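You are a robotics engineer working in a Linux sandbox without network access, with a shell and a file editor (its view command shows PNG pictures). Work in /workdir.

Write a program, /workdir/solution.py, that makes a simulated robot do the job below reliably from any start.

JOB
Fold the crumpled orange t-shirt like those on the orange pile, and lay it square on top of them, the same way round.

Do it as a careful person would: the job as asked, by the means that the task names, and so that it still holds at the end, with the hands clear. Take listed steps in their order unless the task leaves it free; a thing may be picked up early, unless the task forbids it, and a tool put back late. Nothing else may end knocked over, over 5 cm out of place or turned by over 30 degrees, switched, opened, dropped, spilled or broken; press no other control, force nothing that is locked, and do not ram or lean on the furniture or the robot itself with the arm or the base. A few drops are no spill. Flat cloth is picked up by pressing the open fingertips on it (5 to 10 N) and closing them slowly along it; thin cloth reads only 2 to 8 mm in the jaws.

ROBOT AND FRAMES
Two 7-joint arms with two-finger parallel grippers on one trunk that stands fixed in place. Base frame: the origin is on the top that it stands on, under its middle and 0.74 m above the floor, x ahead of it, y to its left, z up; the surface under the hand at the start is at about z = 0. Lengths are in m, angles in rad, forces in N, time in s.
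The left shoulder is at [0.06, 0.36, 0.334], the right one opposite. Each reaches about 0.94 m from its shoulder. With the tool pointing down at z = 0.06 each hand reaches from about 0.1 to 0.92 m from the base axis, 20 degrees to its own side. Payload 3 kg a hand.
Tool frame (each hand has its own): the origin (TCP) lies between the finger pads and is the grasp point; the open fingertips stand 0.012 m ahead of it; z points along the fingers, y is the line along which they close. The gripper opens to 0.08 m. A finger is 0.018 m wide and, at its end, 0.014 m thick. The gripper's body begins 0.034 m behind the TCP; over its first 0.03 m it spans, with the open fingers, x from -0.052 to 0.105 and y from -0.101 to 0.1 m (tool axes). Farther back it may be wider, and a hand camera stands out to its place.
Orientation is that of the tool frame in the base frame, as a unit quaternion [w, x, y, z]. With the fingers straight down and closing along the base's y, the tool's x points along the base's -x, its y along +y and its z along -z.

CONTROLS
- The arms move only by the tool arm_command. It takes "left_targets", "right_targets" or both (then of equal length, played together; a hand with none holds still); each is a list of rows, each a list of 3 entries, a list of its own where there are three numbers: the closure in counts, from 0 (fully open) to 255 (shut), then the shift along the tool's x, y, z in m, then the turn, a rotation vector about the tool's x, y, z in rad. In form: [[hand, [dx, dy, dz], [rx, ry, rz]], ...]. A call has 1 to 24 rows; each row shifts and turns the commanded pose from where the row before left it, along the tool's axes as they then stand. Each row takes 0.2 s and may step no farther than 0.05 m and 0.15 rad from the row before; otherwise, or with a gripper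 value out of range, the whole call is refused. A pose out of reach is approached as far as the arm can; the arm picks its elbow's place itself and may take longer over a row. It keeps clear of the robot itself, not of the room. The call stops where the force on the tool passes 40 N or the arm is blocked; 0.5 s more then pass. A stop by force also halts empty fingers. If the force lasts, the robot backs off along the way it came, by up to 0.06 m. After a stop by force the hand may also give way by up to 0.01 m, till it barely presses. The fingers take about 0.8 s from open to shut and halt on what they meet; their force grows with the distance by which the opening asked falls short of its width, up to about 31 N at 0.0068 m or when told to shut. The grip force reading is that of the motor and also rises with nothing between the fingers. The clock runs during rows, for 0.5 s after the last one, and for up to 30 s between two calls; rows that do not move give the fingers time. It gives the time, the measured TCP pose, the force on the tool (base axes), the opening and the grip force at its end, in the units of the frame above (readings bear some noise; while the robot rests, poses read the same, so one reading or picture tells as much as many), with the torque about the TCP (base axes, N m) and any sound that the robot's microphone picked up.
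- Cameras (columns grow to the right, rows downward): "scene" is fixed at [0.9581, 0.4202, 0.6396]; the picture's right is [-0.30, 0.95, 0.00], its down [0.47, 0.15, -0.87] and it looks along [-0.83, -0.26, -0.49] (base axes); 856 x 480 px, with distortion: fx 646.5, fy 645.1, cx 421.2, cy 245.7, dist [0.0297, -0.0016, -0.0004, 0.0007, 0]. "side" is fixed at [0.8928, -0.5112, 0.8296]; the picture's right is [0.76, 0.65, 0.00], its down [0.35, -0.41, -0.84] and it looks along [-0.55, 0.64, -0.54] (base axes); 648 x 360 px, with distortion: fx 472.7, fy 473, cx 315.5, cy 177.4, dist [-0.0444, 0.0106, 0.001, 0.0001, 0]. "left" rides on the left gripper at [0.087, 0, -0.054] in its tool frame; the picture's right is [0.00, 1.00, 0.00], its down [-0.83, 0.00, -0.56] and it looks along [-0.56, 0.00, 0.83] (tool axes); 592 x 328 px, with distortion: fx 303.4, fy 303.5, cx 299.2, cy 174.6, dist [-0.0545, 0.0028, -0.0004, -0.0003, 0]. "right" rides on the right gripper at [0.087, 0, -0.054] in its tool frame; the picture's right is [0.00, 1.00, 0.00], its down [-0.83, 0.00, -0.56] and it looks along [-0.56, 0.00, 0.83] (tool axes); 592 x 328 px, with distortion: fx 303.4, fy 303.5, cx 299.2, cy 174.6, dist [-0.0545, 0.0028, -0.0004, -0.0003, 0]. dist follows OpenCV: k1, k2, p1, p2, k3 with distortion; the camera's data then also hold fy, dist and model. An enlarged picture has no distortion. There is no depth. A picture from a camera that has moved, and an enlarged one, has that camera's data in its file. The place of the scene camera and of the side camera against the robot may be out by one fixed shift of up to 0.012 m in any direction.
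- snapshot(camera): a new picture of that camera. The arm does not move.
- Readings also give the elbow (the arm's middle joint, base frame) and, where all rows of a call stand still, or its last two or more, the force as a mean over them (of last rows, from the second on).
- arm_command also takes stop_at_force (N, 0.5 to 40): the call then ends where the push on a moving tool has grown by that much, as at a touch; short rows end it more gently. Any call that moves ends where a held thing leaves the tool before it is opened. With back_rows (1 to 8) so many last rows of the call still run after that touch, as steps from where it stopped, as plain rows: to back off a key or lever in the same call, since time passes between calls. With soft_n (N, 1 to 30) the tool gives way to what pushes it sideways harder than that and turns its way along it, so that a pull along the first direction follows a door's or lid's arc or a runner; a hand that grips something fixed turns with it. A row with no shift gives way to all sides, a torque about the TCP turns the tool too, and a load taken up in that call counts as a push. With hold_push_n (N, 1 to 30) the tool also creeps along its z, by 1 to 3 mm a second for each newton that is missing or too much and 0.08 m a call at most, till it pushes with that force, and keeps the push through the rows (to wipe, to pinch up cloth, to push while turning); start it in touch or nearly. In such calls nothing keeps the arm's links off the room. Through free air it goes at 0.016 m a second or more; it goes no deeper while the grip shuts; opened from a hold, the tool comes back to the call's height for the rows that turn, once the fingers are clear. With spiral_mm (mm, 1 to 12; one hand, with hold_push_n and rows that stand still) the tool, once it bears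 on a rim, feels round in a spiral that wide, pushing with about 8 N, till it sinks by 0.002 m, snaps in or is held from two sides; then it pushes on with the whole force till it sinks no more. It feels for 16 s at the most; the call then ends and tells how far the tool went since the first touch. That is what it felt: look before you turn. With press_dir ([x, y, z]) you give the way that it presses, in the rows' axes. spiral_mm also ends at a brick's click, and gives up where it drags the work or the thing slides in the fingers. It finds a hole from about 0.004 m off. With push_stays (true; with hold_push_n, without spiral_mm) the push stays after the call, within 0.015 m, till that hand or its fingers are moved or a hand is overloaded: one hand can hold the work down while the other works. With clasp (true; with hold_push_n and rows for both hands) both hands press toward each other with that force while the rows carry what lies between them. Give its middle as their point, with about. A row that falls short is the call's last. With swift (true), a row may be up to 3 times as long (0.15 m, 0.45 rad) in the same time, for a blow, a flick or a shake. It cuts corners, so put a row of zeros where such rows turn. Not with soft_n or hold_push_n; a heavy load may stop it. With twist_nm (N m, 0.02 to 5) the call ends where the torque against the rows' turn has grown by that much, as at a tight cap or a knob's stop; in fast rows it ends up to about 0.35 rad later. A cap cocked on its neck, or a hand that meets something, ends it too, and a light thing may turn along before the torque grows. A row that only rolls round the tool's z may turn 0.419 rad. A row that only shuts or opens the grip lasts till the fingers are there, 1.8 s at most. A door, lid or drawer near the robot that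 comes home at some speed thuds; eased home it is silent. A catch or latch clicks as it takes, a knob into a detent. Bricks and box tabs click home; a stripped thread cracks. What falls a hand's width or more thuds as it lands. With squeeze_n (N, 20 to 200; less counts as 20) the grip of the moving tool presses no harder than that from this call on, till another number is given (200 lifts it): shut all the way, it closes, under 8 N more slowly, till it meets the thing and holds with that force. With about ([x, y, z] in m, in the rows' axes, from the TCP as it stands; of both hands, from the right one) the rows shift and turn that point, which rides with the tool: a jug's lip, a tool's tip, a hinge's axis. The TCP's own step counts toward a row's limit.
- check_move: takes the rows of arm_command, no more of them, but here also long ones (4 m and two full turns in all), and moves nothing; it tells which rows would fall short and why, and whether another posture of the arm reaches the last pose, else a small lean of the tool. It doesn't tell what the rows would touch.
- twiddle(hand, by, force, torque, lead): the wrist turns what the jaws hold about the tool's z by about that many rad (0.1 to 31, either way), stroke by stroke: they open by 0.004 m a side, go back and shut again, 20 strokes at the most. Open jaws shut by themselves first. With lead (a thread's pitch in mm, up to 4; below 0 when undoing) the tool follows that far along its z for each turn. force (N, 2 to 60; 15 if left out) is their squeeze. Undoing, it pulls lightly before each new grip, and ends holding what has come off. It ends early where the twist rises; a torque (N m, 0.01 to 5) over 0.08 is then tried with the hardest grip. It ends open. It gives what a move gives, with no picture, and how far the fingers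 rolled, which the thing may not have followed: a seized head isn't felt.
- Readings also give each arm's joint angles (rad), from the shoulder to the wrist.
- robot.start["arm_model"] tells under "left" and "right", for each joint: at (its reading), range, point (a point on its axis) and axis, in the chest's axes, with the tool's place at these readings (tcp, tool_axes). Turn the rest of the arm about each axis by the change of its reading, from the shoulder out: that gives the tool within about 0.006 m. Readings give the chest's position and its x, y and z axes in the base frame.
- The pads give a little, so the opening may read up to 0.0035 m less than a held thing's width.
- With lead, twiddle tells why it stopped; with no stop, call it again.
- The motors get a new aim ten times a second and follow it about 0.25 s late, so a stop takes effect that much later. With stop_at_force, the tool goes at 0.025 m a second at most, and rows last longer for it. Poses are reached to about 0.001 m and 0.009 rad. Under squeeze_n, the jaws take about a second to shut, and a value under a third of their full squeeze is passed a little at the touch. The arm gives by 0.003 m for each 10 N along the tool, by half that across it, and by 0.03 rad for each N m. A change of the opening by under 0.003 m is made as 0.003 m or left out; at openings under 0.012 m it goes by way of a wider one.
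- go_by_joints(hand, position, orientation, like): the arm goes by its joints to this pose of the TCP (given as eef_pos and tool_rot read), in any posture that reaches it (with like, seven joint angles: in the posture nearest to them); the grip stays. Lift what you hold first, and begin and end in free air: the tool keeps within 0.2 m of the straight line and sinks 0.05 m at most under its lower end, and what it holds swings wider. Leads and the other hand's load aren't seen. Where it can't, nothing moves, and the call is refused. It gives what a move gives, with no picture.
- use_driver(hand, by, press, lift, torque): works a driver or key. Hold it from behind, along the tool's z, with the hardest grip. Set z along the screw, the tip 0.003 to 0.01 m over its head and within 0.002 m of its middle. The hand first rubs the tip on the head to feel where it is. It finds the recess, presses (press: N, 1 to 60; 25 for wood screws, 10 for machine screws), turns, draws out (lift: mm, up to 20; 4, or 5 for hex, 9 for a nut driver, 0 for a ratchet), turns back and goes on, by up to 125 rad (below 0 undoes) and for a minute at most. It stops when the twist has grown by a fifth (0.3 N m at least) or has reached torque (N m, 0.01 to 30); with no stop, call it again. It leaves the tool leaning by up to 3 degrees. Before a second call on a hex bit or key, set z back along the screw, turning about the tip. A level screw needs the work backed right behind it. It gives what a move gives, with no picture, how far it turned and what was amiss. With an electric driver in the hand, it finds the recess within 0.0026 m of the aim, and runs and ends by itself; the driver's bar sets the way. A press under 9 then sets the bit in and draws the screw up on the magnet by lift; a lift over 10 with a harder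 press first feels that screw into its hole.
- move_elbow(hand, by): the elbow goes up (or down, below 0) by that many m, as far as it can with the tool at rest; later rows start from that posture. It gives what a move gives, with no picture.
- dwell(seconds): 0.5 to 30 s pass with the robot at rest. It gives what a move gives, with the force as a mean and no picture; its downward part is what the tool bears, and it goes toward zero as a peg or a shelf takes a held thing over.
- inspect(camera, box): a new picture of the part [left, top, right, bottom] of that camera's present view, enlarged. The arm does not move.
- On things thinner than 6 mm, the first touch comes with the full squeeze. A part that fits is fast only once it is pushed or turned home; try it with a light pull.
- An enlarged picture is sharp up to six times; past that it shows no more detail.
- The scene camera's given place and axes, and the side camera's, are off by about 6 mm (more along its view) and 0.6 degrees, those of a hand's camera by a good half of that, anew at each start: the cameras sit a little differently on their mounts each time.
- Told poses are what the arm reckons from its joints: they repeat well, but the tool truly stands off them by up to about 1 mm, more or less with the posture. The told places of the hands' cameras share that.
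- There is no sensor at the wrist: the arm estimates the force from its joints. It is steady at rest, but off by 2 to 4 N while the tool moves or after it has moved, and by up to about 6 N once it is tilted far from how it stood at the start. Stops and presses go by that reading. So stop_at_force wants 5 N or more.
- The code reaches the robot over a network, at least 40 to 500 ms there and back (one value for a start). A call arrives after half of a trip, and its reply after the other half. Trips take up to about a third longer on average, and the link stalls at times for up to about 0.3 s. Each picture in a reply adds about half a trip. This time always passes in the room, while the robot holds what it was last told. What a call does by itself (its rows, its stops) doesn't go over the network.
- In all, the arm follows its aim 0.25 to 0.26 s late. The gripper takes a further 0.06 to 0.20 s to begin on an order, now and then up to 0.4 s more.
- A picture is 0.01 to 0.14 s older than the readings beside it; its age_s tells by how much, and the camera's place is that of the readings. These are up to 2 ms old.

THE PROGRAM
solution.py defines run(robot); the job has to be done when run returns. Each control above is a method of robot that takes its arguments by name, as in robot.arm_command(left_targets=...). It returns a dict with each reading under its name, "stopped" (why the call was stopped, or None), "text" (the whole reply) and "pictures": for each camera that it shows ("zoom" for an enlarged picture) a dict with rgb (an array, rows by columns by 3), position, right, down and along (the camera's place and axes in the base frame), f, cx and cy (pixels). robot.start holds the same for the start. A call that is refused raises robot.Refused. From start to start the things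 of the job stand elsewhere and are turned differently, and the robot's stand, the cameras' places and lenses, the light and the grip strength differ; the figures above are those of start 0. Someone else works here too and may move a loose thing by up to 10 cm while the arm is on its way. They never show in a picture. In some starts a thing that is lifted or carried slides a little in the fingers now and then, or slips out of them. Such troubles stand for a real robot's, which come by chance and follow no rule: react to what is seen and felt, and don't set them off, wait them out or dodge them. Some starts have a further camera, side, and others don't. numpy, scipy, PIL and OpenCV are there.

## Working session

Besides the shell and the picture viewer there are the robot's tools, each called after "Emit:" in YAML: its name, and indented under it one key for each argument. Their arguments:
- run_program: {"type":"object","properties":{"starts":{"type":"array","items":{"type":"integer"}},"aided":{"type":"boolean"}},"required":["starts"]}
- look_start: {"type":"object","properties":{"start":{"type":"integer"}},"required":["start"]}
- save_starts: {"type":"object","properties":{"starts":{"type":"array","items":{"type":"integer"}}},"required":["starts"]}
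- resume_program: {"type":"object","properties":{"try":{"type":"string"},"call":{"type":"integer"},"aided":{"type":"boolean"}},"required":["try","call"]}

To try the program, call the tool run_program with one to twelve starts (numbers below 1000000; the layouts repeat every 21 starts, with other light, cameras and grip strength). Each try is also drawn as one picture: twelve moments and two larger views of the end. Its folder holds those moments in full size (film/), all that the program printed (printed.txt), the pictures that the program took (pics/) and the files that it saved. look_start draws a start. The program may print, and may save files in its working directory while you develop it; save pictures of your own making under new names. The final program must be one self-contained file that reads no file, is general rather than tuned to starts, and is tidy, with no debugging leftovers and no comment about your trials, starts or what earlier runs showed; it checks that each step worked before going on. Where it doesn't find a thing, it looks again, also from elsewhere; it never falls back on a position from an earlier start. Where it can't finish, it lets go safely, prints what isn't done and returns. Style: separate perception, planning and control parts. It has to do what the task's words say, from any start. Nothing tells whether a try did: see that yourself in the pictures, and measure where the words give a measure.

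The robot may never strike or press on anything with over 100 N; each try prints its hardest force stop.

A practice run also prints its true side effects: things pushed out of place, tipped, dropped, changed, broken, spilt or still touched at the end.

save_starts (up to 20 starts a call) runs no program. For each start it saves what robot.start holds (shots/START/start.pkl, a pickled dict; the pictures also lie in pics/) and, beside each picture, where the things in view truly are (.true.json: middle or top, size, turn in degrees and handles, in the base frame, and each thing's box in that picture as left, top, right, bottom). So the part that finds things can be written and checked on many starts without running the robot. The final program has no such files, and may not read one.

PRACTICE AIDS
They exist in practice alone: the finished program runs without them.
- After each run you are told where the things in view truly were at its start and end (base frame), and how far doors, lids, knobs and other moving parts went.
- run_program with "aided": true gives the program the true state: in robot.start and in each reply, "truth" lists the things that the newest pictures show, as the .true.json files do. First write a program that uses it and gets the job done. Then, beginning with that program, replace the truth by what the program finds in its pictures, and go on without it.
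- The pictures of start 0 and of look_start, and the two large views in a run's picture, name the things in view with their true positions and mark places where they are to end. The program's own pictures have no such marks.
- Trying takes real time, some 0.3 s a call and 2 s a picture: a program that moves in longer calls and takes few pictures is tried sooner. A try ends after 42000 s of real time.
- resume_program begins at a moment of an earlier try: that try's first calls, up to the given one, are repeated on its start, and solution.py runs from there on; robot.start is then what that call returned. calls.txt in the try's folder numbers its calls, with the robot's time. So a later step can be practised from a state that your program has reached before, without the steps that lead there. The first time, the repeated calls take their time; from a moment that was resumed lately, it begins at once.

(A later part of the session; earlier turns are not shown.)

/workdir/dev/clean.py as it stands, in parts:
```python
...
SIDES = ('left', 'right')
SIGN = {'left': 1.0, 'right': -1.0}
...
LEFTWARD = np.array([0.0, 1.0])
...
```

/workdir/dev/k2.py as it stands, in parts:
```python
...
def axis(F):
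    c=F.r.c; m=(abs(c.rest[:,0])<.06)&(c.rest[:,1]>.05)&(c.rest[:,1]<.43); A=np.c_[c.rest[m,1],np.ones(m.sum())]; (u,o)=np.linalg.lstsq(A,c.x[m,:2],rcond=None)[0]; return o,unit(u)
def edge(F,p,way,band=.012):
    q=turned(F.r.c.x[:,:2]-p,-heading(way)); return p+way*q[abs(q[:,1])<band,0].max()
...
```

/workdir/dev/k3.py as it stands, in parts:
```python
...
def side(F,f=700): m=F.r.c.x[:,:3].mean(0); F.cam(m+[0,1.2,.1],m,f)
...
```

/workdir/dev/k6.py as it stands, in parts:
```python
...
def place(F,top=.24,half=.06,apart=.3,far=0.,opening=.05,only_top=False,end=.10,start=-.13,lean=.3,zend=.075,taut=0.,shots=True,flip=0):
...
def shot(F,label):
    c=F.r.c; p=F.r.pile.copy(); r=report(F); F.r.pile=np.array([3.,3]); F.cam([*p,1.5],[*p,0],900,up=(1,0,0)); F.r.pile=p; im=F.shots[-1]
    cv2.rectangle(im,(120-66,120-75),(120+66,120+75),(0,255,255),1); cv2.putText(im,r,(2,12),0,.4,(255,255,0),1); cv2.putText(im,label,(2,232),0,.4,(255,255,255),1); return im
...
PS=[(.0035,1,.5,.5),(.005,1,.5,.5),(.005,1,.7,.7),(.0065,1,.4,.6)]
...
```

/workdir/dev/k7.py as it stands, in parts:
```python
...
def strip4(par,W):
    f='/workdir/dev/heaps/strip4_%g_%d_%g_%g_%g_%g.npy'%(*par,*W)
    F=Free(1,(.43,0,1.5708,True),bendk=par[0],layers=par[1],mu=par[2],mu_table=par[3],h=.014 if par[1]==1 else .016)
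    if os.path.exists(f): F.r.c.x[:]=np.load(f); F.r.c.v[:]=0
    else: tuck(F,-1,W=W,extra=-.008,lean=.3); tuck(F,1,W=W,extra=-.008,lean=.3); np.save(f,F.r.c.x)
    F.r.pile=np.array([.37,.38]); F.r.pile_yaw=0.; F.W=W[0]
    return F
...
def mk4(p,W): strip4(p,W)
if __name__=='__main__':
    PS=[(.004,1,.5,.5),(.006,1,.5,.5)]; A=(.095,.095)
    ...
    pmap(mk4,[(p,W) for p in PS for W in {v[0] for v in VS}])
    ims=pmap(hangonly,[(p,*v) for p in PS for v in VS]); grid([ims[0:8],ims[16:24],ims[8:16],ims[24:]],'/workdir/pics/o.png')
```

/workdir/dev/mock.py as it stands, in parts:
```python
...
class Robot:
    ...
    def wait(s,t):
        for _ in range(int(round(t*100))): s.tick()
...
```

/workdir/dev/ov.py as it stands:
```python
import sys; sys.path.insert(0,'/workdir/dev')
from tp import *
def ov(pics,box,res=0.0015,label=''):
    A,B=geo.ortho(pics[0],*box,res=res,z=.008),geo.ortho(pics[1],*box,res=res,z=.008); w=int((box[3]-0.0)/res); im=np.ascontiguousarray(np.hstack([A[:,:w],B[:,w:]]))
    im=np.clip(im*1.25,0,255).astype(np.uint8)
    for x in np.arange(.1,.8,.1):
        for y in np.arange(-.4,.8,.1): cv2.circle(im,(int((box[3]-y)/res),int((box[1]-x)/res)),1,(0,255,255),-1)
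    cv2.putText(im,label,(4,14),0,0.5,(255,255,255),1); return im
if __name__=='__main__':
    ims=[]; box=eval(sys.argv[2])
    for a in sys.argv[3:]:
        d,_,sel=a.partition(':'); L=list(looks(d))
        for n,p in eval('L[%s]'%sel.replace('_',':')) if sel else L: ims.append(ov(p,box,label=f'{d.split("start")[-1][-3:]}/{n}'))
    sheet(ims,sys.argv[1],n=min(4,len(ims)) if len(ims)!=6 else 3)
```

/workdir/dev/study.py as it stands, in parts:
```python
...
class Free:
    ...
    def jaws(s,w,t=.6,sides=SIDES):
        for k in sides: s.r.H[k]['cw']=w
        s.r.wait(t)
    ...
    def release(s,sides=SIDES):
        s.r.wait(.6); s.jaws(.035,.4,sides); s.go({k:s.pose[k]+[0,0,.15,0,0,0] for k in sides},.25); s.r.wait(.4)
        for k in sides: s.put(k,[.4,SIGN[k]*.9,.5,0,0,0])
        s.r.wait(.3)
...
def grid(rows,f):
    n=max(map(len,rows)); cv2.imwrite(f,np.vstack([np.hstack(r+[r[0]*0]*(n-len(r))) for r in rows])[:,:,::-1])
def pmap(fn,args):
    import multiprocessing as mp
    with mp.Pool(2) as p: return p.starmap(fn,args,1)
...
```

```bash
cd /workdir
python3 - <<'E'
import cv2,numpy as np
d='runs/012_start3/pics/'
ims=[cv2.resize(cv2.imread(d+n),(760,426)) for n in('083_scene.png','084_side.png','086_scene.png','087_side.png')]
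cv2.imwrite('pics/a.png',np.vstack([np.hstack(ims[:2]),np.hstack(ims[2:])]))
E
python3 dev/ov.py pics/b.png "(.17,.74,-.26,.55)" runs/012_start3
cat > dev/k8.py <<'E'
from k7 import *
def case4(par,W,kw):
    F=strip4(par,W); place(F,shots=False,**kw); return shot(F,str(W)+' '+str(kw)[1:-1].replace("'",'').replace(' ',''))
def sweep4(VS,PS,f='/workdir/pics/o.png'):
    pmap(mk4,[(p,W) for p in PS for W in {v[0] for v in VS}])
    ims=pmap(case4,[(p,*v) for p in PS for v in VS]); n=len(VS); grid([ims[i:i+n] for i in range(0,len(ims),n)],f)
if __name__=='__main__':
    A=(.08,.1);B=(.085,.105);C=(.075,.1)
    sweep4([(A,{}),(A,dict(half=.07)),(A,dict(half=.075)),(B,{}),(B,dict(half=.07)),(C,dict(half=.07)),(A,dict(half=.065,opening=.03)),(A,dict(half=.065,opening=.08))],PS)
E
cd dev; time python3 k8.py
```

```text
real	3m27.124s
user	6m13.500s
sys	0m1.337s
```

View /workdir/pics/a.png

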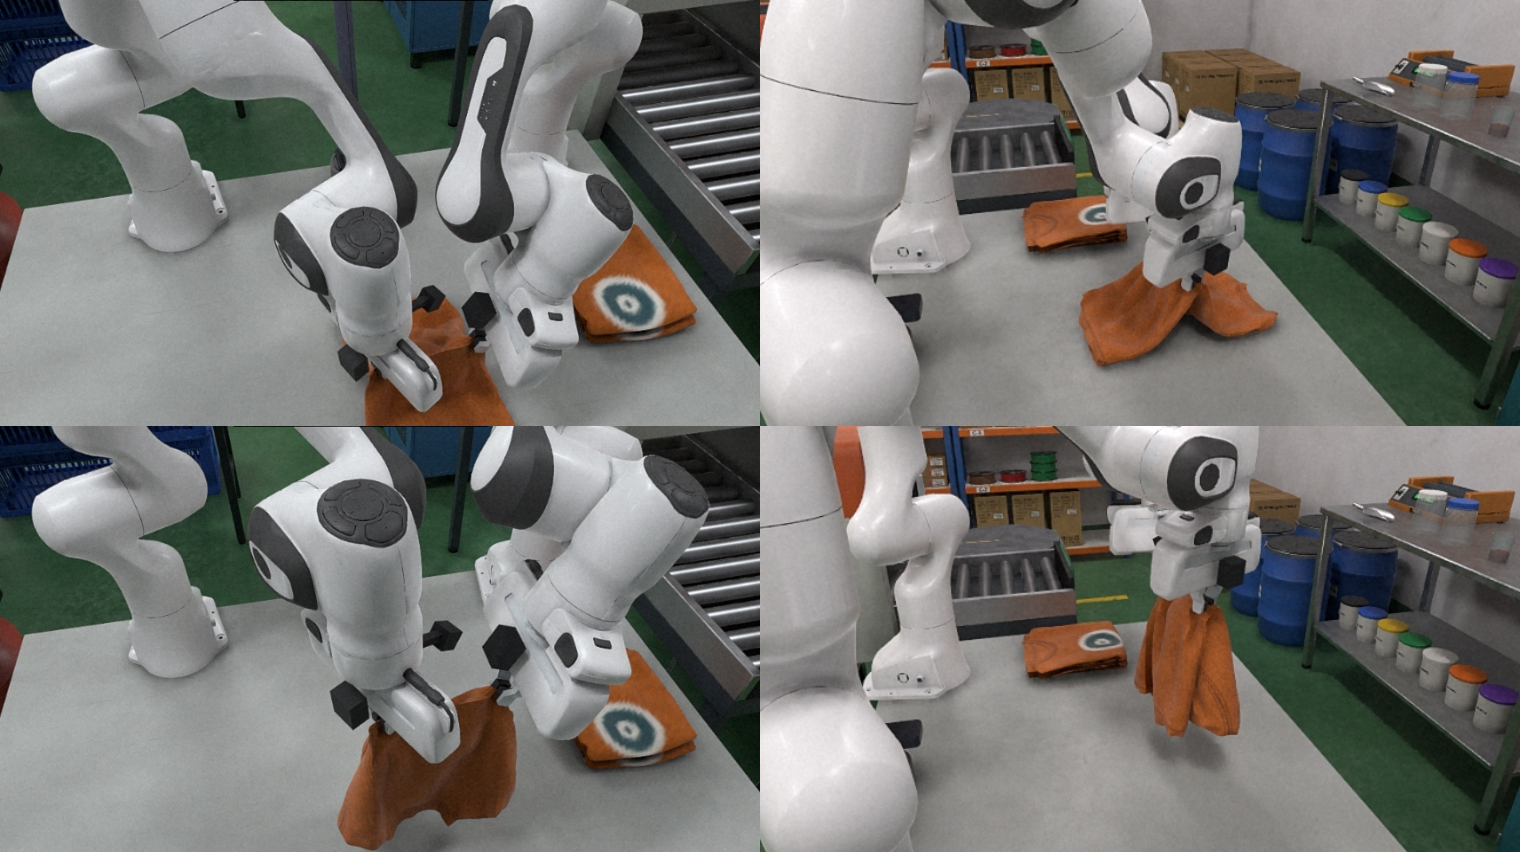

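View /workdir/pics/b.png

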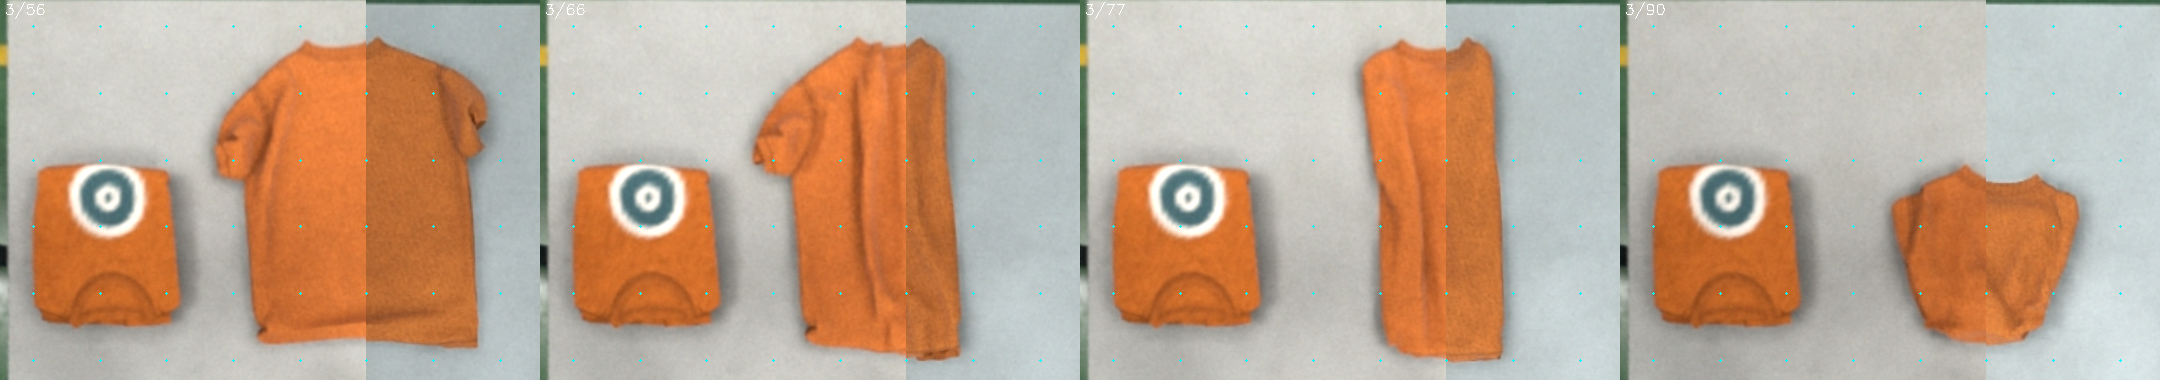

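View /workdir/pics/o.png

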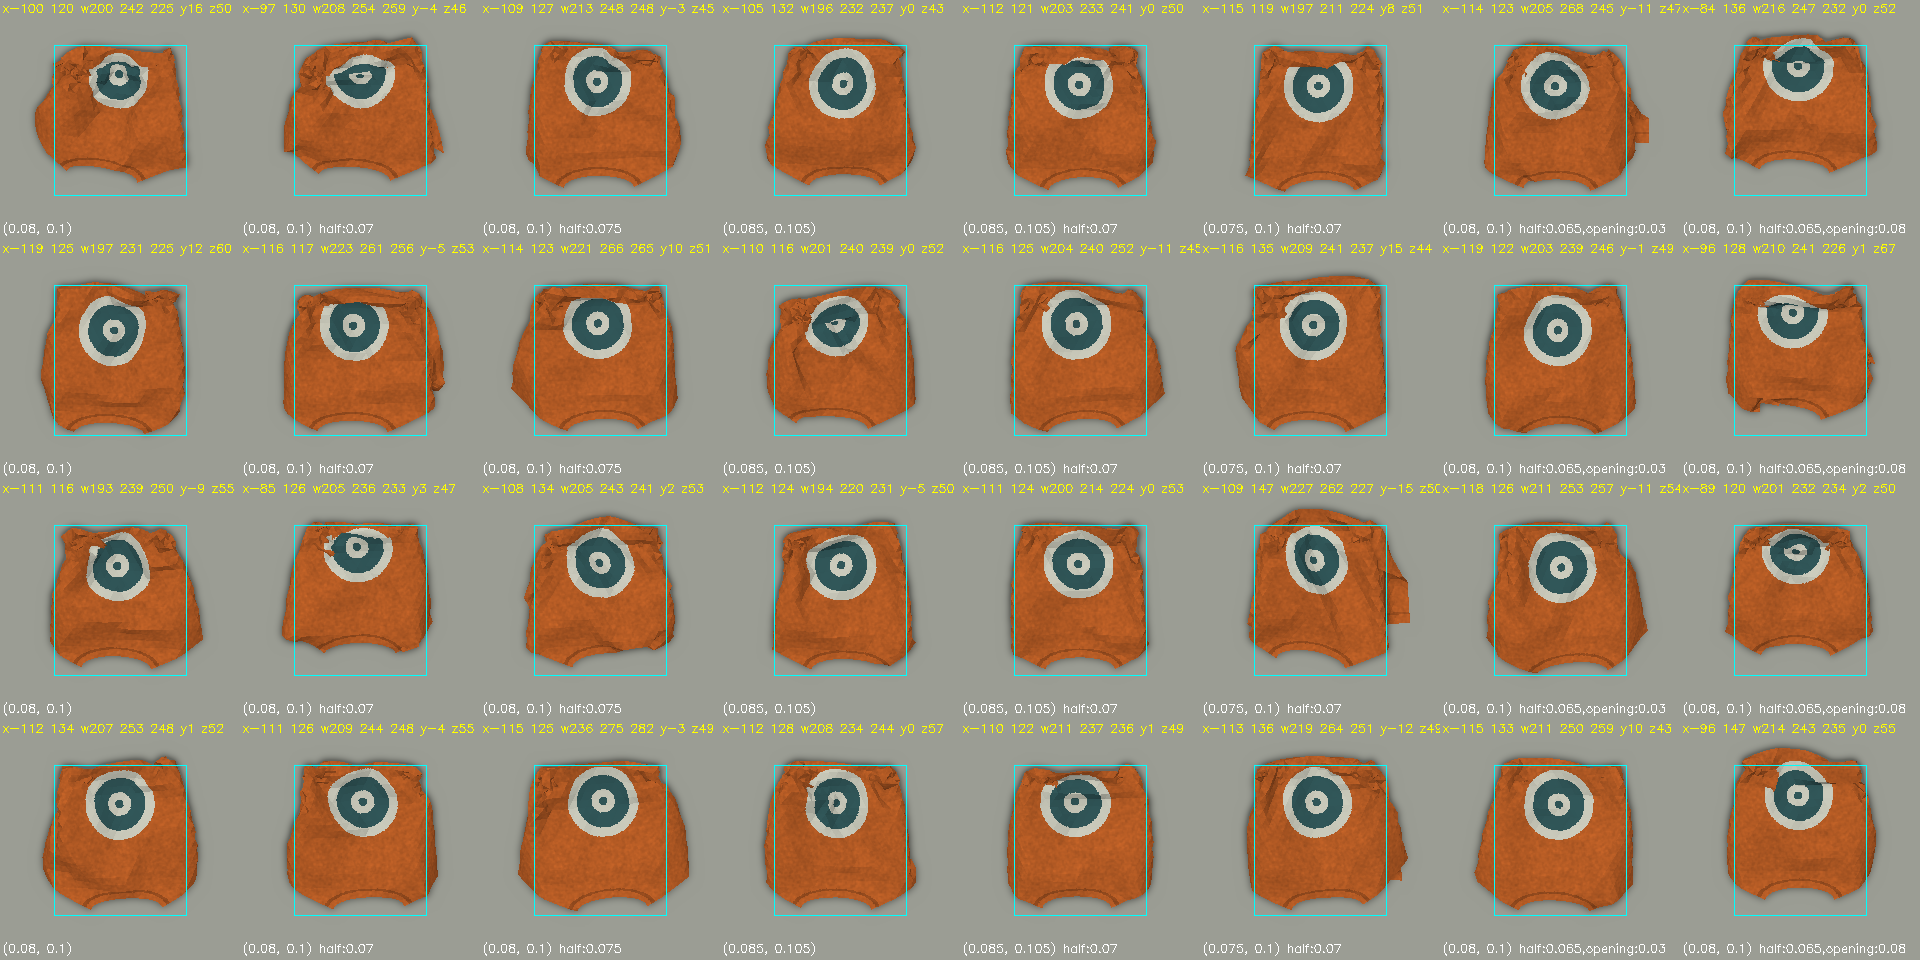

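```bash
cd /workdir; ls runs; for r in runs/010* runs/011* runs/009*; do echo == $r; grep -A2 "hold_push_n" $r/log.txt | grep -o "^ *[lr] p=.*w=[0-9.]*" | awk '{printf "%s %s %s | ", $1,$4,$NF} END{print ""}'; done; grep -n ">>" runs/011*/log.txt runs/010*/log.txt | head -40; tail -5 runs/012_start3/calls.txt | cut -c1-200; sed -n 76,80p runs/012_start3/calls.txt | cut -c1-160
```

```text
003_start0
004_start1
004_start10
004_start11
004_start2
004_start20
004_start3
004_start4
004_start5
004_start6
004_start7
004_start8
004_start9
005_start0
005_start14
005_start16
005_start18
005_start2
005_start9
006_start0
006_start1
006_start2
006_start20
006_start7
006_start8
007_start1
007_start11
007_start12
007_start3
007_start4
007_start9
008_start0
008_start1
008_start2
008_start20
009_start0
009_start1
009_start11
009_start12
009_start3
009_start4
010_start3
011_start12
012_start3
== runs/010_start3

== runs/011_start12

== runs/009_start0
r 0.017] w=0.0063 | r 0.015] w=0.0048 | r 0.015] w=0.0043 | l 0.015] w=0.0043 | r 0.014] w=0.0044 | r 0.016] w=0.0041 | r 0.016] w=0.0063 | r 0.016] w=0.0043 | l 0.016] w=0.0043 | l 0.017] w=0.0034 | r 0.016] w=0.0044 | 
== runs/009_start1
r 0.016] w=0.0065 | r 0.019] w=0.0084 | r 0.017] w=0.0043 | r 0.015] w=0.0043 | l 0.014] w=0.0037 | l 0.015] w=0.0040 | r 0.012] w=0.0034 | r 0.016] w=0.0047 | r 0.015] w=0.0043 | l 0.015] w=0.0040 | l 0.013] w=0.0040 | r 0.017] w=0.0071 | 
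== runs/009_start11
r 0.017] w=0.0043 | r 0.014] w=0.0039 | r 0.015] w=0.0039 | l 0.016] w=0.0043 | l 0.015] w=0.0047 | r 0.014] w=0.0047 | 
== runs/009_start12
r 0.017] w=0.0076 | r 0.015] w=0.0042 | l 0.014] w=0.0046 | l 0.012] w=0.0038 | r 0.014] w=0.0046 | l 0.012] w=0.0049 | r 0.014] w=0.0046 | l 0.014] w=0.0034 | r 0.015] w=0.0042 | l 0.015] w=0.0042 | r 0.017] w=0.0072 | l 0.016] w=0.0072 | r 0.014] w=0.0038 | l 0.017] w=0.0042 | r 0.016] w=0.0042 | l 0.016] w=0.0053 | 
== runs/009_start3
r 0.018] w=0.0070 | r 0.018] w=0.0042 | r 0.015] w=0.0039 | l 0.014] w=0.0033 | l 0.014] w=0.0072 | r 0.016] w=0.0112 | l 0.019] w=0.0046 | r 0.016] w=0.0046 | l 0.016] w=0.0043 | r 0.015] w=0.0067 | l 0.016] w=0.0053 | r 0.015] w=0.0065 | l 0.023] w=0.0029 | r 0.019] w=0.0034 | 
== runs/009_start4
r 0.018] w=0.0067 | r 0.015] w=0.0038 | r 0.014] w=0.0040 | l 0.013] w=0.0041 | l 0.012] w=0.0040 | r 0.015] w=0.0041 | r 0.014] w=0.0052 | r 0.014] w=0.0045 | l 0.016] w=0.0040 | l 0.013] w=0.0038 | r 0.016] w=0.0043 | 
64 175.7 s snapshot
65 179.3 s arm_command
66 183.0 s arm_command
67 183.2 s snapshot
68 183.5 s snapshotgrep: runs/010_start3/log.txt: No such file or directory
grep: runs/011_start12/log.txt: No such file or directory
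grep: runs/011*/log.txt: No such file or directory
grep: runs/010*/log.txt: No such file or directory
```

```bash
cd /workdir; cat runs/012_start3/calls.txt | sed -n '36,70p' | tr '\n' ';'; echo; ls runs/010_start3 runs/010_start3/pics runs/011_start12/pics; cat runs/010_start3/printed.txt | head -20; grep -n ">>\|aim\|measure" runs/009_start3/log.txt | tail -22
```

```text
36 113.9 s arm_command;37 114.1 s snapshot;38 114.4 s snapshot;39 114.7 s snapshot;40 115.0 s snapshot;41 122.0 s arm_command;42 125.3 s arm_command;43 127.2 s arm_command;44 129.5 s arm_command;45 133.2 s arm_command;46 135.4 s go_by_joints;47 135.6 s snapshot;48 135.9 s snapshot;49 141.9 s arm_command;50 148.5 s arm_command;51 150.4 s arm_command;52 152.7 s arm_command;53 156.7 s arm_command;54 158.8 s go_by_joints;55 159.0 s snapshot;56 159.3 s snapshot;57 164.6 s arm_command;58 171.1 s arm_command;59 172.8 s arm_command;60 173.1 s snapshot;61 173.4 s snapshot;62 175.2 s arm_command;63 175.4 s snapshot;64 175.7 s snapshot;65 179.3 s arm_command;66 183.0 s arm_command;67 183.2 s snapshot;68 183.5 s snapshot;
runs/010_start3:
calls.txt
film
film.png
pics
printed.txt
solution.py

runs/010_start3/pics:
003_right.json
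003_right.png

runs/011_start12/pics:
003_right.json
003_right.png
began 6320.0 ended 6329.8 2.0 ['arm_model', 'chest axes', 'chest position', 'clock', 'left_eef_pos', 'left_elbow', 'left_gripper_force', 'left_joint angles', 'left_moment', 'left_tool_rot', 'left_width', 'left_wrist_force', 'pictures', 'right_eef_pos', 'right_elbow', 'right_gripper_force', 'right_joint angles', 'right_moment', 'right_tool_rot', 'right_width', 'right_wrist_force', 'stopped', 'taken', 'text']
1:>> survey t=0.0
11:>> untangle t=1.6
12:>> trail t=1.6
31:>> trail t=27.0
50:>> trail t=46.9
95:>> survey t=87.7
100:>> lay_again t=92.7
128:>> survey t=113.9
133:>> fold_side t=113.9
156:>> survey t=139.0
160:   fold_side aim [0.103, 0.103] got [0.091, 0.088] cpu 2.0
161:>> fold_side t=142.9
184:>> survey t=160.1
188:   fold_side aim [0.111, 0.113] got [0.145, 0.115] cpu 1.9
189:>> measure t=166.7
190:   measure [0.448, 0.03] -2.1 [0.43, 0.212] out 0.019 cpu 0.0
191:>> fold_in_half t=166.7
213:>> survey t=184.7
217:>> measure t=186.9
218:   measure [0.585, 0.018] -31.9 [0.237, 0.27] out 0.018 cpu 0.0
219:>> place t=186.9
```

```bash
cd /workdir; python3 dev/ov.py pics/b.png "(.17,.78,-.26,.28)" runs/009_start3; python3 -c "
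import cv2; im=cv2.imread('/workdir/pics/b.png'); print(im.shape)"; sed -n 191,213p runs/009_start3/log.txt | cut -c1-230
```

```text
(814, 1440, 3)
>> fold_in_half t=166.7
   fit ok cost 0.2 n=60 T=31 worst [0.1, 0.0, 0.0, 0.0, 0.0, 0.0, 0.0, 0.0] at leg 3.0 cpu 0.4
   _send 9 rows t=170.8 real=3905 ok {}
        l p=[0.258, 0.115, 0.024] F=[0.3, 1.6, -1.4] w=0.0496 q=[0.9, 0.2, -0.1, 2.9, -0.4, 0.1, -0.4]
        r p=[0.245, -0.04, 0.024] F=[0.7, 0.5, 0.5] w=0.0499 q=[0.9, 0.3, 0.1, 2.8, -0.4, 0.1, -0.2]
        [{'top_z': 0.048, 'own_corners': [[0.224, -0.081, 0.002], [0.246, 0.122, 0.001], [0.519, 0.125, 0.001], [0.545, -0.06, 0.001]], 'neck': [0.671, 0.035, 0.002]}] cpu 0.0
   _send 5 rows t=177.3 real=4058 ok {'hold_push_n': 7}
        l p=[0.259, 0.115, 0.016] F=[1.1, 0.5, 8.6] w=0.0053 q=[0.9, 0.3, -0.1, 2.9, -0.4, 0.0, -0.4]
        r p=[0.246, -0.04, 0.015] F=[-1.2, -0.4, 7.5] w=0.0065 q=[0.9, 0.4, 0.0, 2.7, -0.4, 0.0, -0.2]
        [{'top_z': 0.049, 'own_corners': [[0.213, -0.098, 0.002], [0.259, 0.119, 0.001], [0.51, 0.132, 0.001], [0.532, -0.07, 0.001]], 'neck': [0.661, 0.03, 0.002]}] cpu 0.1
   _send 7 rows t=179.4 real=4101 ok {}
        l p=[0.466, 0.108, 0.14] F=[1.2, -0.6, -0.6] w=0.0051 q=[0.3, 0.2, 0.2, 2.4, 0.1, 0.7, -1.1]
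        r p=[0.456, -0.05, 0.142] F=[-1.8, -0.2, -1.1] w=0.0063 q=[0.2, 0.2, 0.4, 2.3, 0.0, 0.8, -0.9]
        [{'top_z': 0.16, 'own_corners': [[0.407, -0.104, 0.068], [0.464, 0.111, 0.125], [0.51, 0.132, 0.001], [0.532, -0.07, 0.001]], 'neck': [0.661, 0.03, 0.002]}] cpu 0.0
   _send 6 rows t=181.5 real=4161 ok {}
        l p=[0.634, 0.102, 0.027] F=[-0.7, -1.9, 0.4] w=0.0051 q=[0.0, 0.9, 0.4, 1.6, -0.3, 1.0, -1.0]
        r p=[0.628, -0.058, 0.025] F=[-2.0, 0.0, 0.5] w=0.0065 q=[0.2, 0.9, 0.3, 1.5, -0.1, 1.0, -1.0]
        [{'top_z': 0.05, 'own_corners': [[0.562, -0.142, 0.042], [0.629, 0.105, 0.013], [0.556, 0.143, 0.002], [0.564, -0.077, 0.001]], 'neck': [0.696, 0.023, 0.002]}] cpu 0.0
   _send 9 rows t=184.7 real=4247 ok {}
        l p=[0.363, 0.203, 0.637] F=[0.7, 1.0, 0.1] w=0.0800 q=[-0.3, -0.4, 0.5, 1.5, 0.3, 2.3, 0.2]
        r p=[0.366, -0.2, 0.637] F=[-0.7, 0.6, -0.7] w=0.0800 q=[0.1, -0.3, 0.2, 1.5, 0.2, 2.2, 0.4]
        [{'top_z': 0.05, 'own_corners': [[0.608, -0.177, 0.011], [0.637, 0.116, 0.026], [0.554, 0.142, 0.002], [0.566, -0.078, 0.001]], 'neck': [0.701, 0.026, 0.002]}] cpu 0.1
>> survey t=184.7
```

View /workdir/pics/b.png

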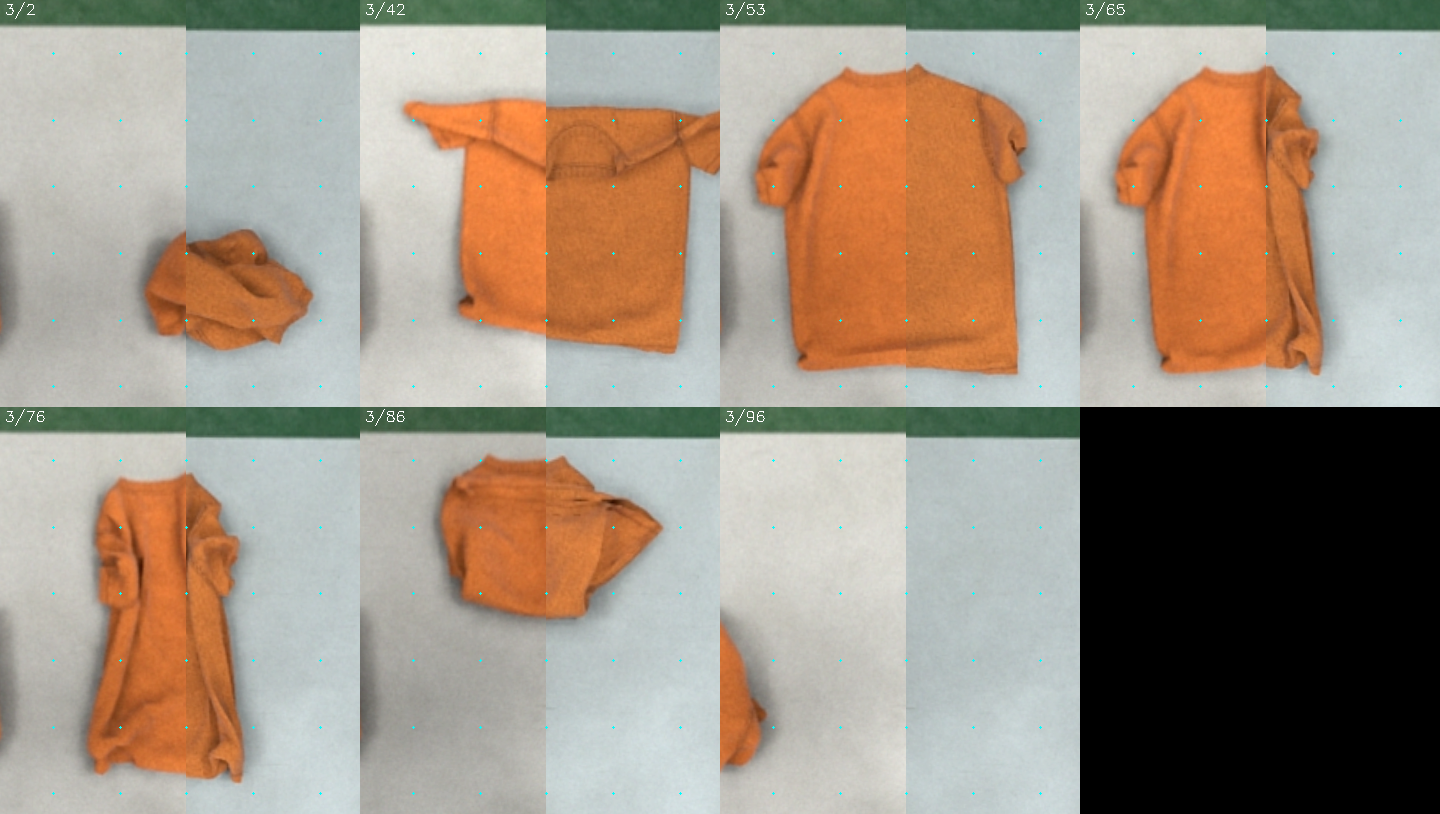

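```bash
cd /workdir; sed -n 219,250p runs/009_start3/log.txt | cut -c1-230; ls runs/009_start3/film
```

```text
>> place t=186.9
   fit ok cost 7.7 n=78 T=37 worst [0.1, 0.0, 0.5, 0.0, 0.0, 0.0, 0.0, 0.0] at leg 2.0 cpu 2.8
   _send 9 rows t=193.7 real=4298 ok {}
        l p=[0.532, 0.133, 0.03] F=[0.7, 0.2, 0.6] w=0.0499 q=[0.4, 0.5, 0.0, 2.3, 0.2, 0.4, 0.8]
        r p=[0.478, -0.002, 0.026] F=[0.6, -0.8, 0.1] w=0.0499 q=[0.4, 0.6, 0.2, 2.3, -0.0, 0.0, -0.4]
        [{'top_z': 0.046, 'own_corners': [[0.607, -0.175, 0.01], [0.635, 0.115, 0.027], [0.556, 0.146, 0.002], [0.566, -0.078, 0.001]], 'neck': [0.701, 0.025, 0.002]}] cpu 0.0
   _send 5 rows t=196.7 real=4419 ok {'hold_push_n': 7}
        l p=[0.532, 0.132, 0.023] F=[1.0, -0.9, 7.0] w=0.0029 q=[0.4, 0.5, 0.0, 2.2, 0.3, 0.4, 0.8]
        r p=[0.48, -0.0, 0.019] F=[-2.4, 0.3, 5.7] w=0.0034 q=[0.5, 0.6, 0.2, 2.3, -0.0, 0.0, -0.4]
        [{'top_z': 0.046, 'own_corners': [[0.593, -0.169, 0.01], [0.624, 0.125, 0.028], [0.546, 0.16, 0.001], [0.554, -0.076, 0.001]], 'neck': [0.689, 0.029, 0.002]}] cpu 0.1
   _send 9 rows t=199.4 real=4517 ok {}
        l p=[0.619, 0.08, 0.314] F=[0.7, -1.4, 0.1] w=0.0029 q=[0.5, 0.2, -0.0, 1.8, 0.1, 1.1, 1.0]
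        r p=[0.566, -0.054, 0.313] F=[-0.6, 0.0, -0.6] w=0.0034 q=[0.0, 0.1, 0.5, 2.1, 0.2, 0.8, -0.7]
        [{'top_z': 0.319, 'own_corners': [[0.611, -0.083, 0.079], [0.648, 0.113, 0.136], [0.58, 0.098, 0.115], [0.538, -0.12, 0.062]], 'neck': [0.605, -0.005, 0.075]}] cpu 0.1
   _send 24 rows t=204.9 real=4630 ok {}
        l p=[0.335, 0.46, 0.16] F=[1.7, -0.5, -0.8] w=0.0027 q=[0.1, -0.2, -0.4, 2.7, -0.1, 1.1, 0.9]
        r p=[0.359, 0.317, 0.157] F=[-1.5, -0.9, 0.0] w=0.0034 q=[0.6, 0.9, 0.7, 1.4, -0.1, 0.9, -0.6]
        [{'top_z': 0.165, 'own_corners': [[0.276, 0.331, 0.043], [0.298, 0.487, 0.021], [0.222, 0.464, 0.025], [0.29, 0.248, 0.001]], 'neck': [0.233, 0.365, 0.003]}] cpu 0.1
   _send 6 rows t=207.0 real=4679 ok {}
        l p=[0.433, 0.462, 0.075] F=[0.7, -0.3, 0.8] w=0.0027 q=[-0.0, 0.2, -0.3, 2.6, 0.5, 0.6, 0.2]
        r p=[0.456, 0.317, 0.071] F=[-1.6, 0.0, 0.1] w=0.0034 q=[0.8, 1.4, 0.5, 0.6, -0.2, 1.4, -0.7]
        [{'top_z': 0.083, 'own_corners': [[0.29, 0.327, 0.043], [0.298, 0.491, 0.023], [0.237, 0.431, 0.055], [0.321, 0.248, 0.001]], 'neck': [0.239, 0.362, 0.025]}] cpu 0.0
   _send 10 rows t=211.8 real=4714 ok {}
        l p=[0.363, 0.197, 0.638] F=[0.1, -0.3, 0.1] w=0.0796 q=[0.3, -0.3, 0.1, 1.6, 0.2, 2.2, 0.4]
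        r p=[0.366, -0.201, 0.637] F=[-1.5, 0.8, -1.0] w=0.0800 q=[0.1, -0.3, 0.2, 1.5, 0.2, 2.2, 0.4]
        [{'top_z': 0.082, 'own_corners': [[0.29, 0.327, 0.043], [0.298, 0.489, 0.021], [0.236, 0.431, 0.054], [0.321, 0.248, 0.001]], 'neck': [0.239, 0.362, 0.024]}] cpu 0.0
   settle left t=211.8 q=[0.3, -0.3, 0.1, 1.6, 0.2, 2.2, 0.4] p=[0.363, 0.2, 0.64, 0.0, -0.35, 0.0] cpu 0.0
   settle right t=211.8 q=[0.1, -0.3, 0.2, 1.5, 0.2, 2.2, 0.4] p=[0.363, -0.2, 0.64, 0.0, -0.35, 0.0] cpu 0.0
00_0s.png
01_13s.png
02_37s.png
03_50s.png
04_63s.png
05_83s.png
06_98s.png
07_120s.png
08_139s.png
09_160s.png
10_194s.png
11_212s.png
```

View /workdir/runs/009_start3/film.png

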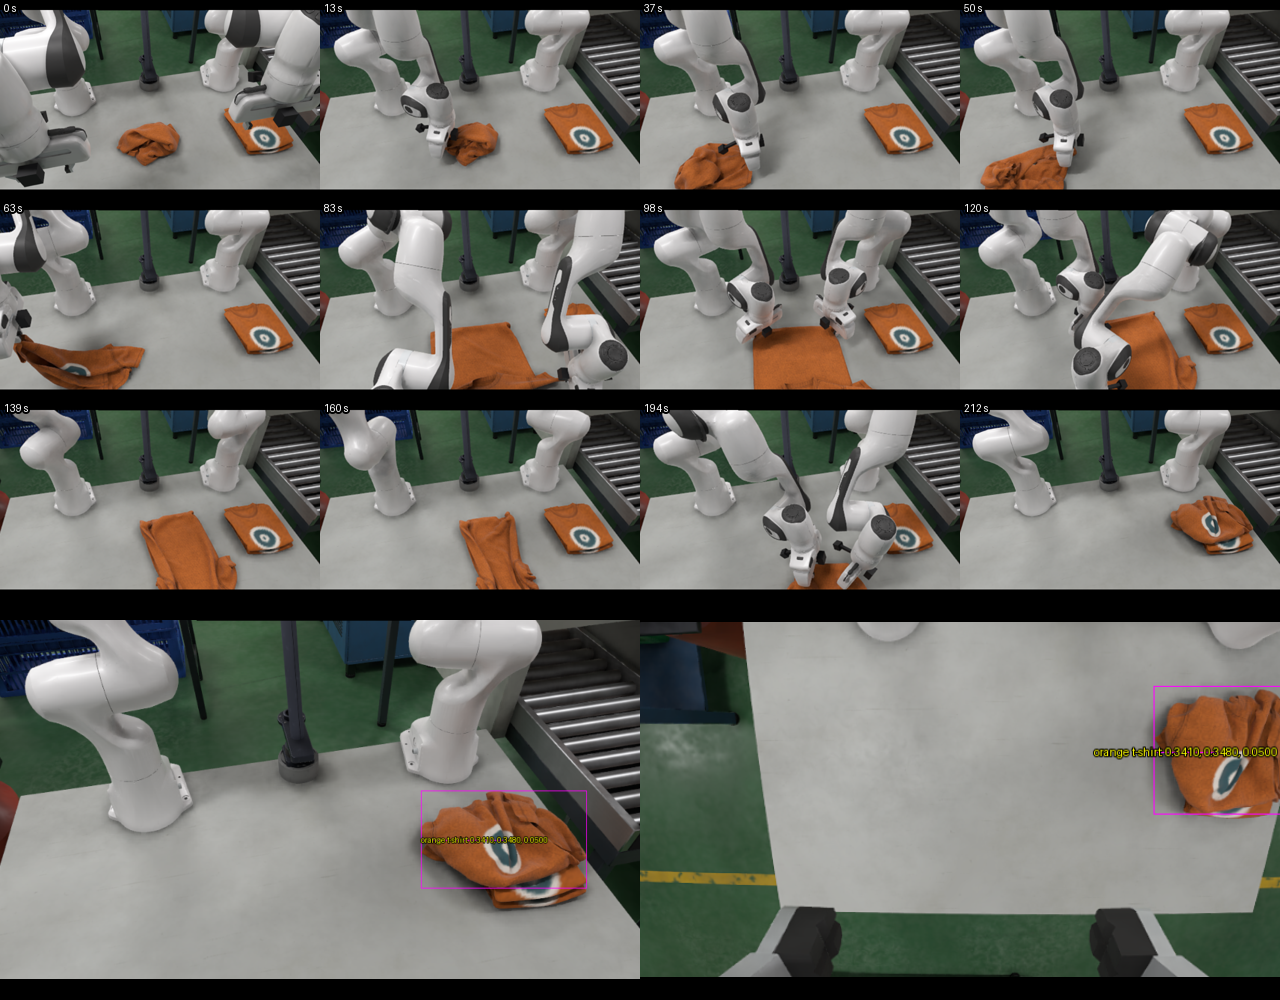

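```bash
cd /workdir; cat > dev/k9.py <<'E'
from k7 import *
def strip5(par,W):
    F=strip4(par,W); F.r.pile=np.array([3.,3]); return F
def toponly(F,W):
    c=F.r.c; keep=abs(c.rest[:,0])>W+.004; c.w[keep]=0; c.tgt[keep]=c.x[keep]; F.jaws(0,.03); c.w[keep]=1
def rollfold(F,H=.15,back=.15,half=.08,top=.24,drag=.02,apart=.2,only=True,lean=.3,shots=False,opening=.05,H2=None,speed=.25):
    o,up=axis(F); x=F.r.c.x[:,:2]; m=o+up*(((x-o)@up).max()-top); m=(edge(F,m,LEFTWARD)+edge(F,m,-LEFTWARD))/2
    P=lambda d,z,l=0:{k:[m[0]+d,m[1]+SIGN[k]*half,z,-SIGN[k]*np.pi/2,-l,-SIGN[k]*apart] for k in SIDES}
    for k,p in P(0,.06).items(): F.put(k,p); F.r.H[k]['w']=F.r.H[k]['cw']=opening
    F.go(P(0,.012),T=.3); F.r.wait(.5)
    if only: toponly(F,F.W+.005)
    F.jaws(0); F.go(P(-back,H+.015),speed); F.r.wait(.4)
    hem=F.r.c.x[F.r.c.rest[:,1]<.005,0].mean()-m[0]; F.hem=hem
    if shots: side(F)
    H2=H2 or H; L=.215
    F.go(P(hem,H2+.015),speed)
    if shots: side(F)
    F.go(P(hem+np.sqrt(L*L-H2*H2)+drag,H2+.015,lean/2),speed)
    if shots: side(F)
    F.go(P(hem+L+drag-.02,.07,lean),.2); F.go(P(hem+L+drag,.03,lean),.15); F.release()
def rep(F):
    c=F.r.c; P=c.x[:,:2]*1e3; a,b=P[:,0].min(),P[:,0].max(); w=lambda lo,hi:np.ptp(P[(P[:,0]>lo)&(P[:,0]<hi),1]); hem=c.rest[:,1]<.005
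    return 'x%d L%d w%d %d %d h%d z%d'%(b,b-a,w(b-60,b),w(a+80,b-80),w(a,a+70),P[hem,0].mean()-P[c.rest[:,1]>.4,0].min(),c.x[:,2].max()*1e3)
def shot2(F,label):
    c=F.r.c; p=(c.x[:,:2].min(0)+c.x[:,:2].max(0))/2; F.cam([*p,1.5],[*p,0],900,up=(1,0,0)); im=F.shots[-1]
    cv2.rectangle(im,(120-65,120-73),(120+65,120+73),(0,255,255),1); cv2.putText(im,rep(F),(2,12),0,.38,(255,255,0),1); cv2.putText(im,label,(2,232),0,.4,(255,255,255),1); return im
lab=lambda kw:str(kw)[1:-1].replace("'",'').replace(' ','')
def case5(par,W,kw):
    F=strip5(par,W); rollfold(F,**kw); return shot2(F,str(W)+lab(kw))
def sweep5(fn,VS,PS,f='/workdir/pics/o.png'):
    pmap(mk4,[(p,W) for p in PS for W in {v[0] for v in VS}])
    ims=pmap(fn,[(p,*v) for p in PS for v in VS]); n=len(VS); grid([ims[i:i+n] for i in range(0,len(ims),n)],f)
PS=[(.004,1,.5,.5),(.006,1,.5,.5),(.005,1,.3,.7),(.008,1,.5,.5)]
if __name__=='__main__':
    A=(.095,.095);B=(.085,.095)
    sweep5(case5,[(A,dict(H=.09,back=.07)),(A,dict(H=.12,back=.12)),(A,{}),(A,dict(H=.18,back=.18)),(A,dict(H2=.09)),(A,dict(half=.06)),(B,dict(half=.07)),(B,dict(half=.07,H=.12,back=.12))],PS)
E
cd dev; time python3 k9.py
```

```text
real	2m5.257s
user	3m57.715s
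sys	0m1.199s
```

View /workdir/pics/o.png

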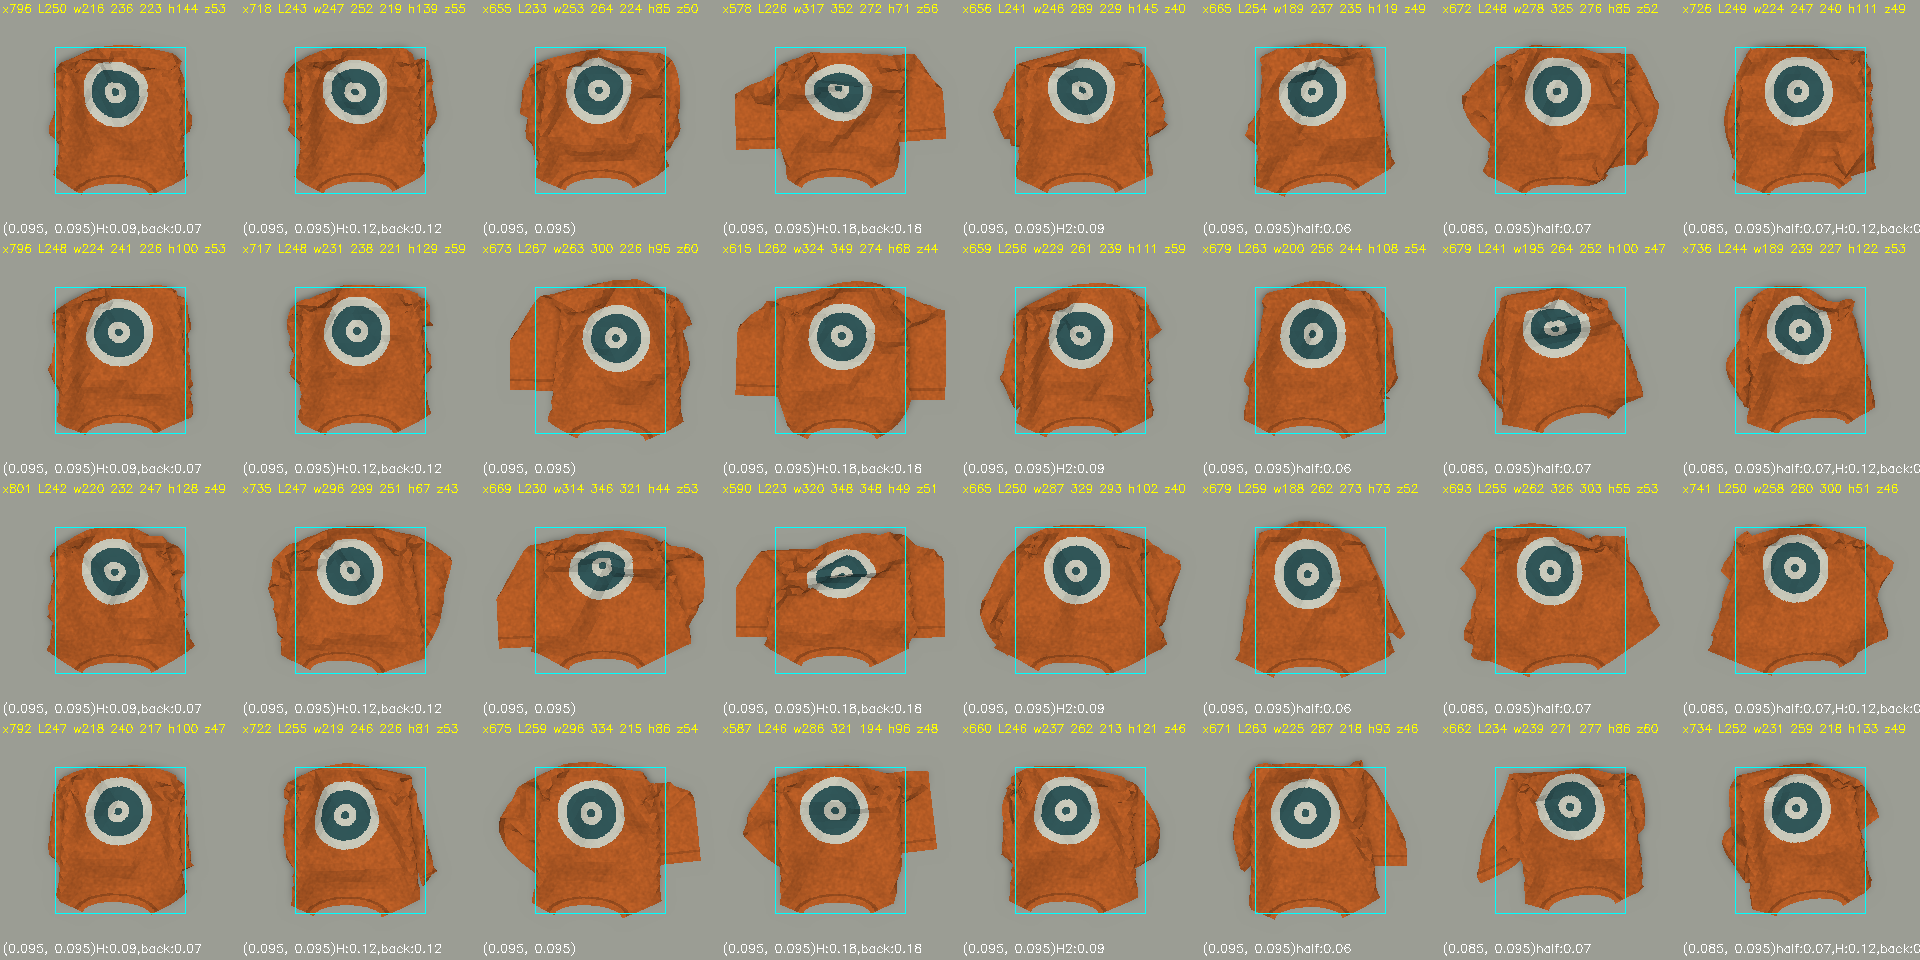

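```bash
cd /workdir; cat > dev/k10.py <<'E'
from k9 import *
def vlay(F,way=1,half=.08,top=.24,apart=.2,only=True,H=.29,drag=.03,lean=.3,opening=.05,pre=0,squeeze=0,wait=.5):
    o,up=axis(F); x=F.r.c.x[:,:2]; m=o+up*(((x-o)@up).max()-top); m=(edge(F,m,LEFTWARD)+edge(F,m,-LEFTWARD))/2
    P=lambda d,z,l=0,q=0:{k:[m[0]+way*d,m[1]+SIGN[k]*(half-q),z,-SIGN[k]*np.pi/2,-way*l,-SIGN[k]*apart] for k in SIDES}
    for k,p in P(0,.06).items(): F.put(k,p); F.r.H[k]['w']=F.r.H[k]['cw']=opening
    F.go(P(0,.012),T=.3); F.r.wait(.5)
    if only: toponly(F,F.W+.005)
    F.jaws(0); F.go(P(0,H,0,squeeze),.25); F.r.wait(wait); F.go(P(0,.25,0,squeeze),.2)
    if pre: F.go(P(-pre,.235,0,squeeze),.15); F.go(P(0,.235,0,squeeze),.15)
    F.go(P(.15+drag,.07,lean),.2); F.go(P(.21+drag,.03,lean),.12); F.release()
def rep(F):
    c=F.r.c; P=c.x[:,:2]*1e3; v=c.rest[:,1]; w=lambda m:np.ptp(P[m,1])
    return 'L%d fold%d hem%d col%d z%d'%(np.ptp(P[:,0]),w(abs(v-.237)<.03),w(v<.2),w(v>.27),c.x[:,2].max()*1e3)
import k9; k9.rep=rep
def case6(par,W,kw):
    F=strip5(par,W); vlay(F,**kw); return shot2(F,str(W)+lab(kw))
if __name__=='__main__':
    A=(.095,.095)
    sweep5(case6,[(A,{}),(A,dict(half=.06)),(A,dict(half=.06,only=0)),(A,dict(half=.06,pre=.06)),(A,dict(way=-1)),(A,dict(way=-1,half=.06)),(A,dict(way=-1,half=.06,only=0)),(A,dict(way=-1,half=.06,H=.25,wait=0))],PS)
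E
cd dev; time python3 k10.py
```

```text
real	1m33.954s
user	2m59.780s
sys	0m1.040s
```

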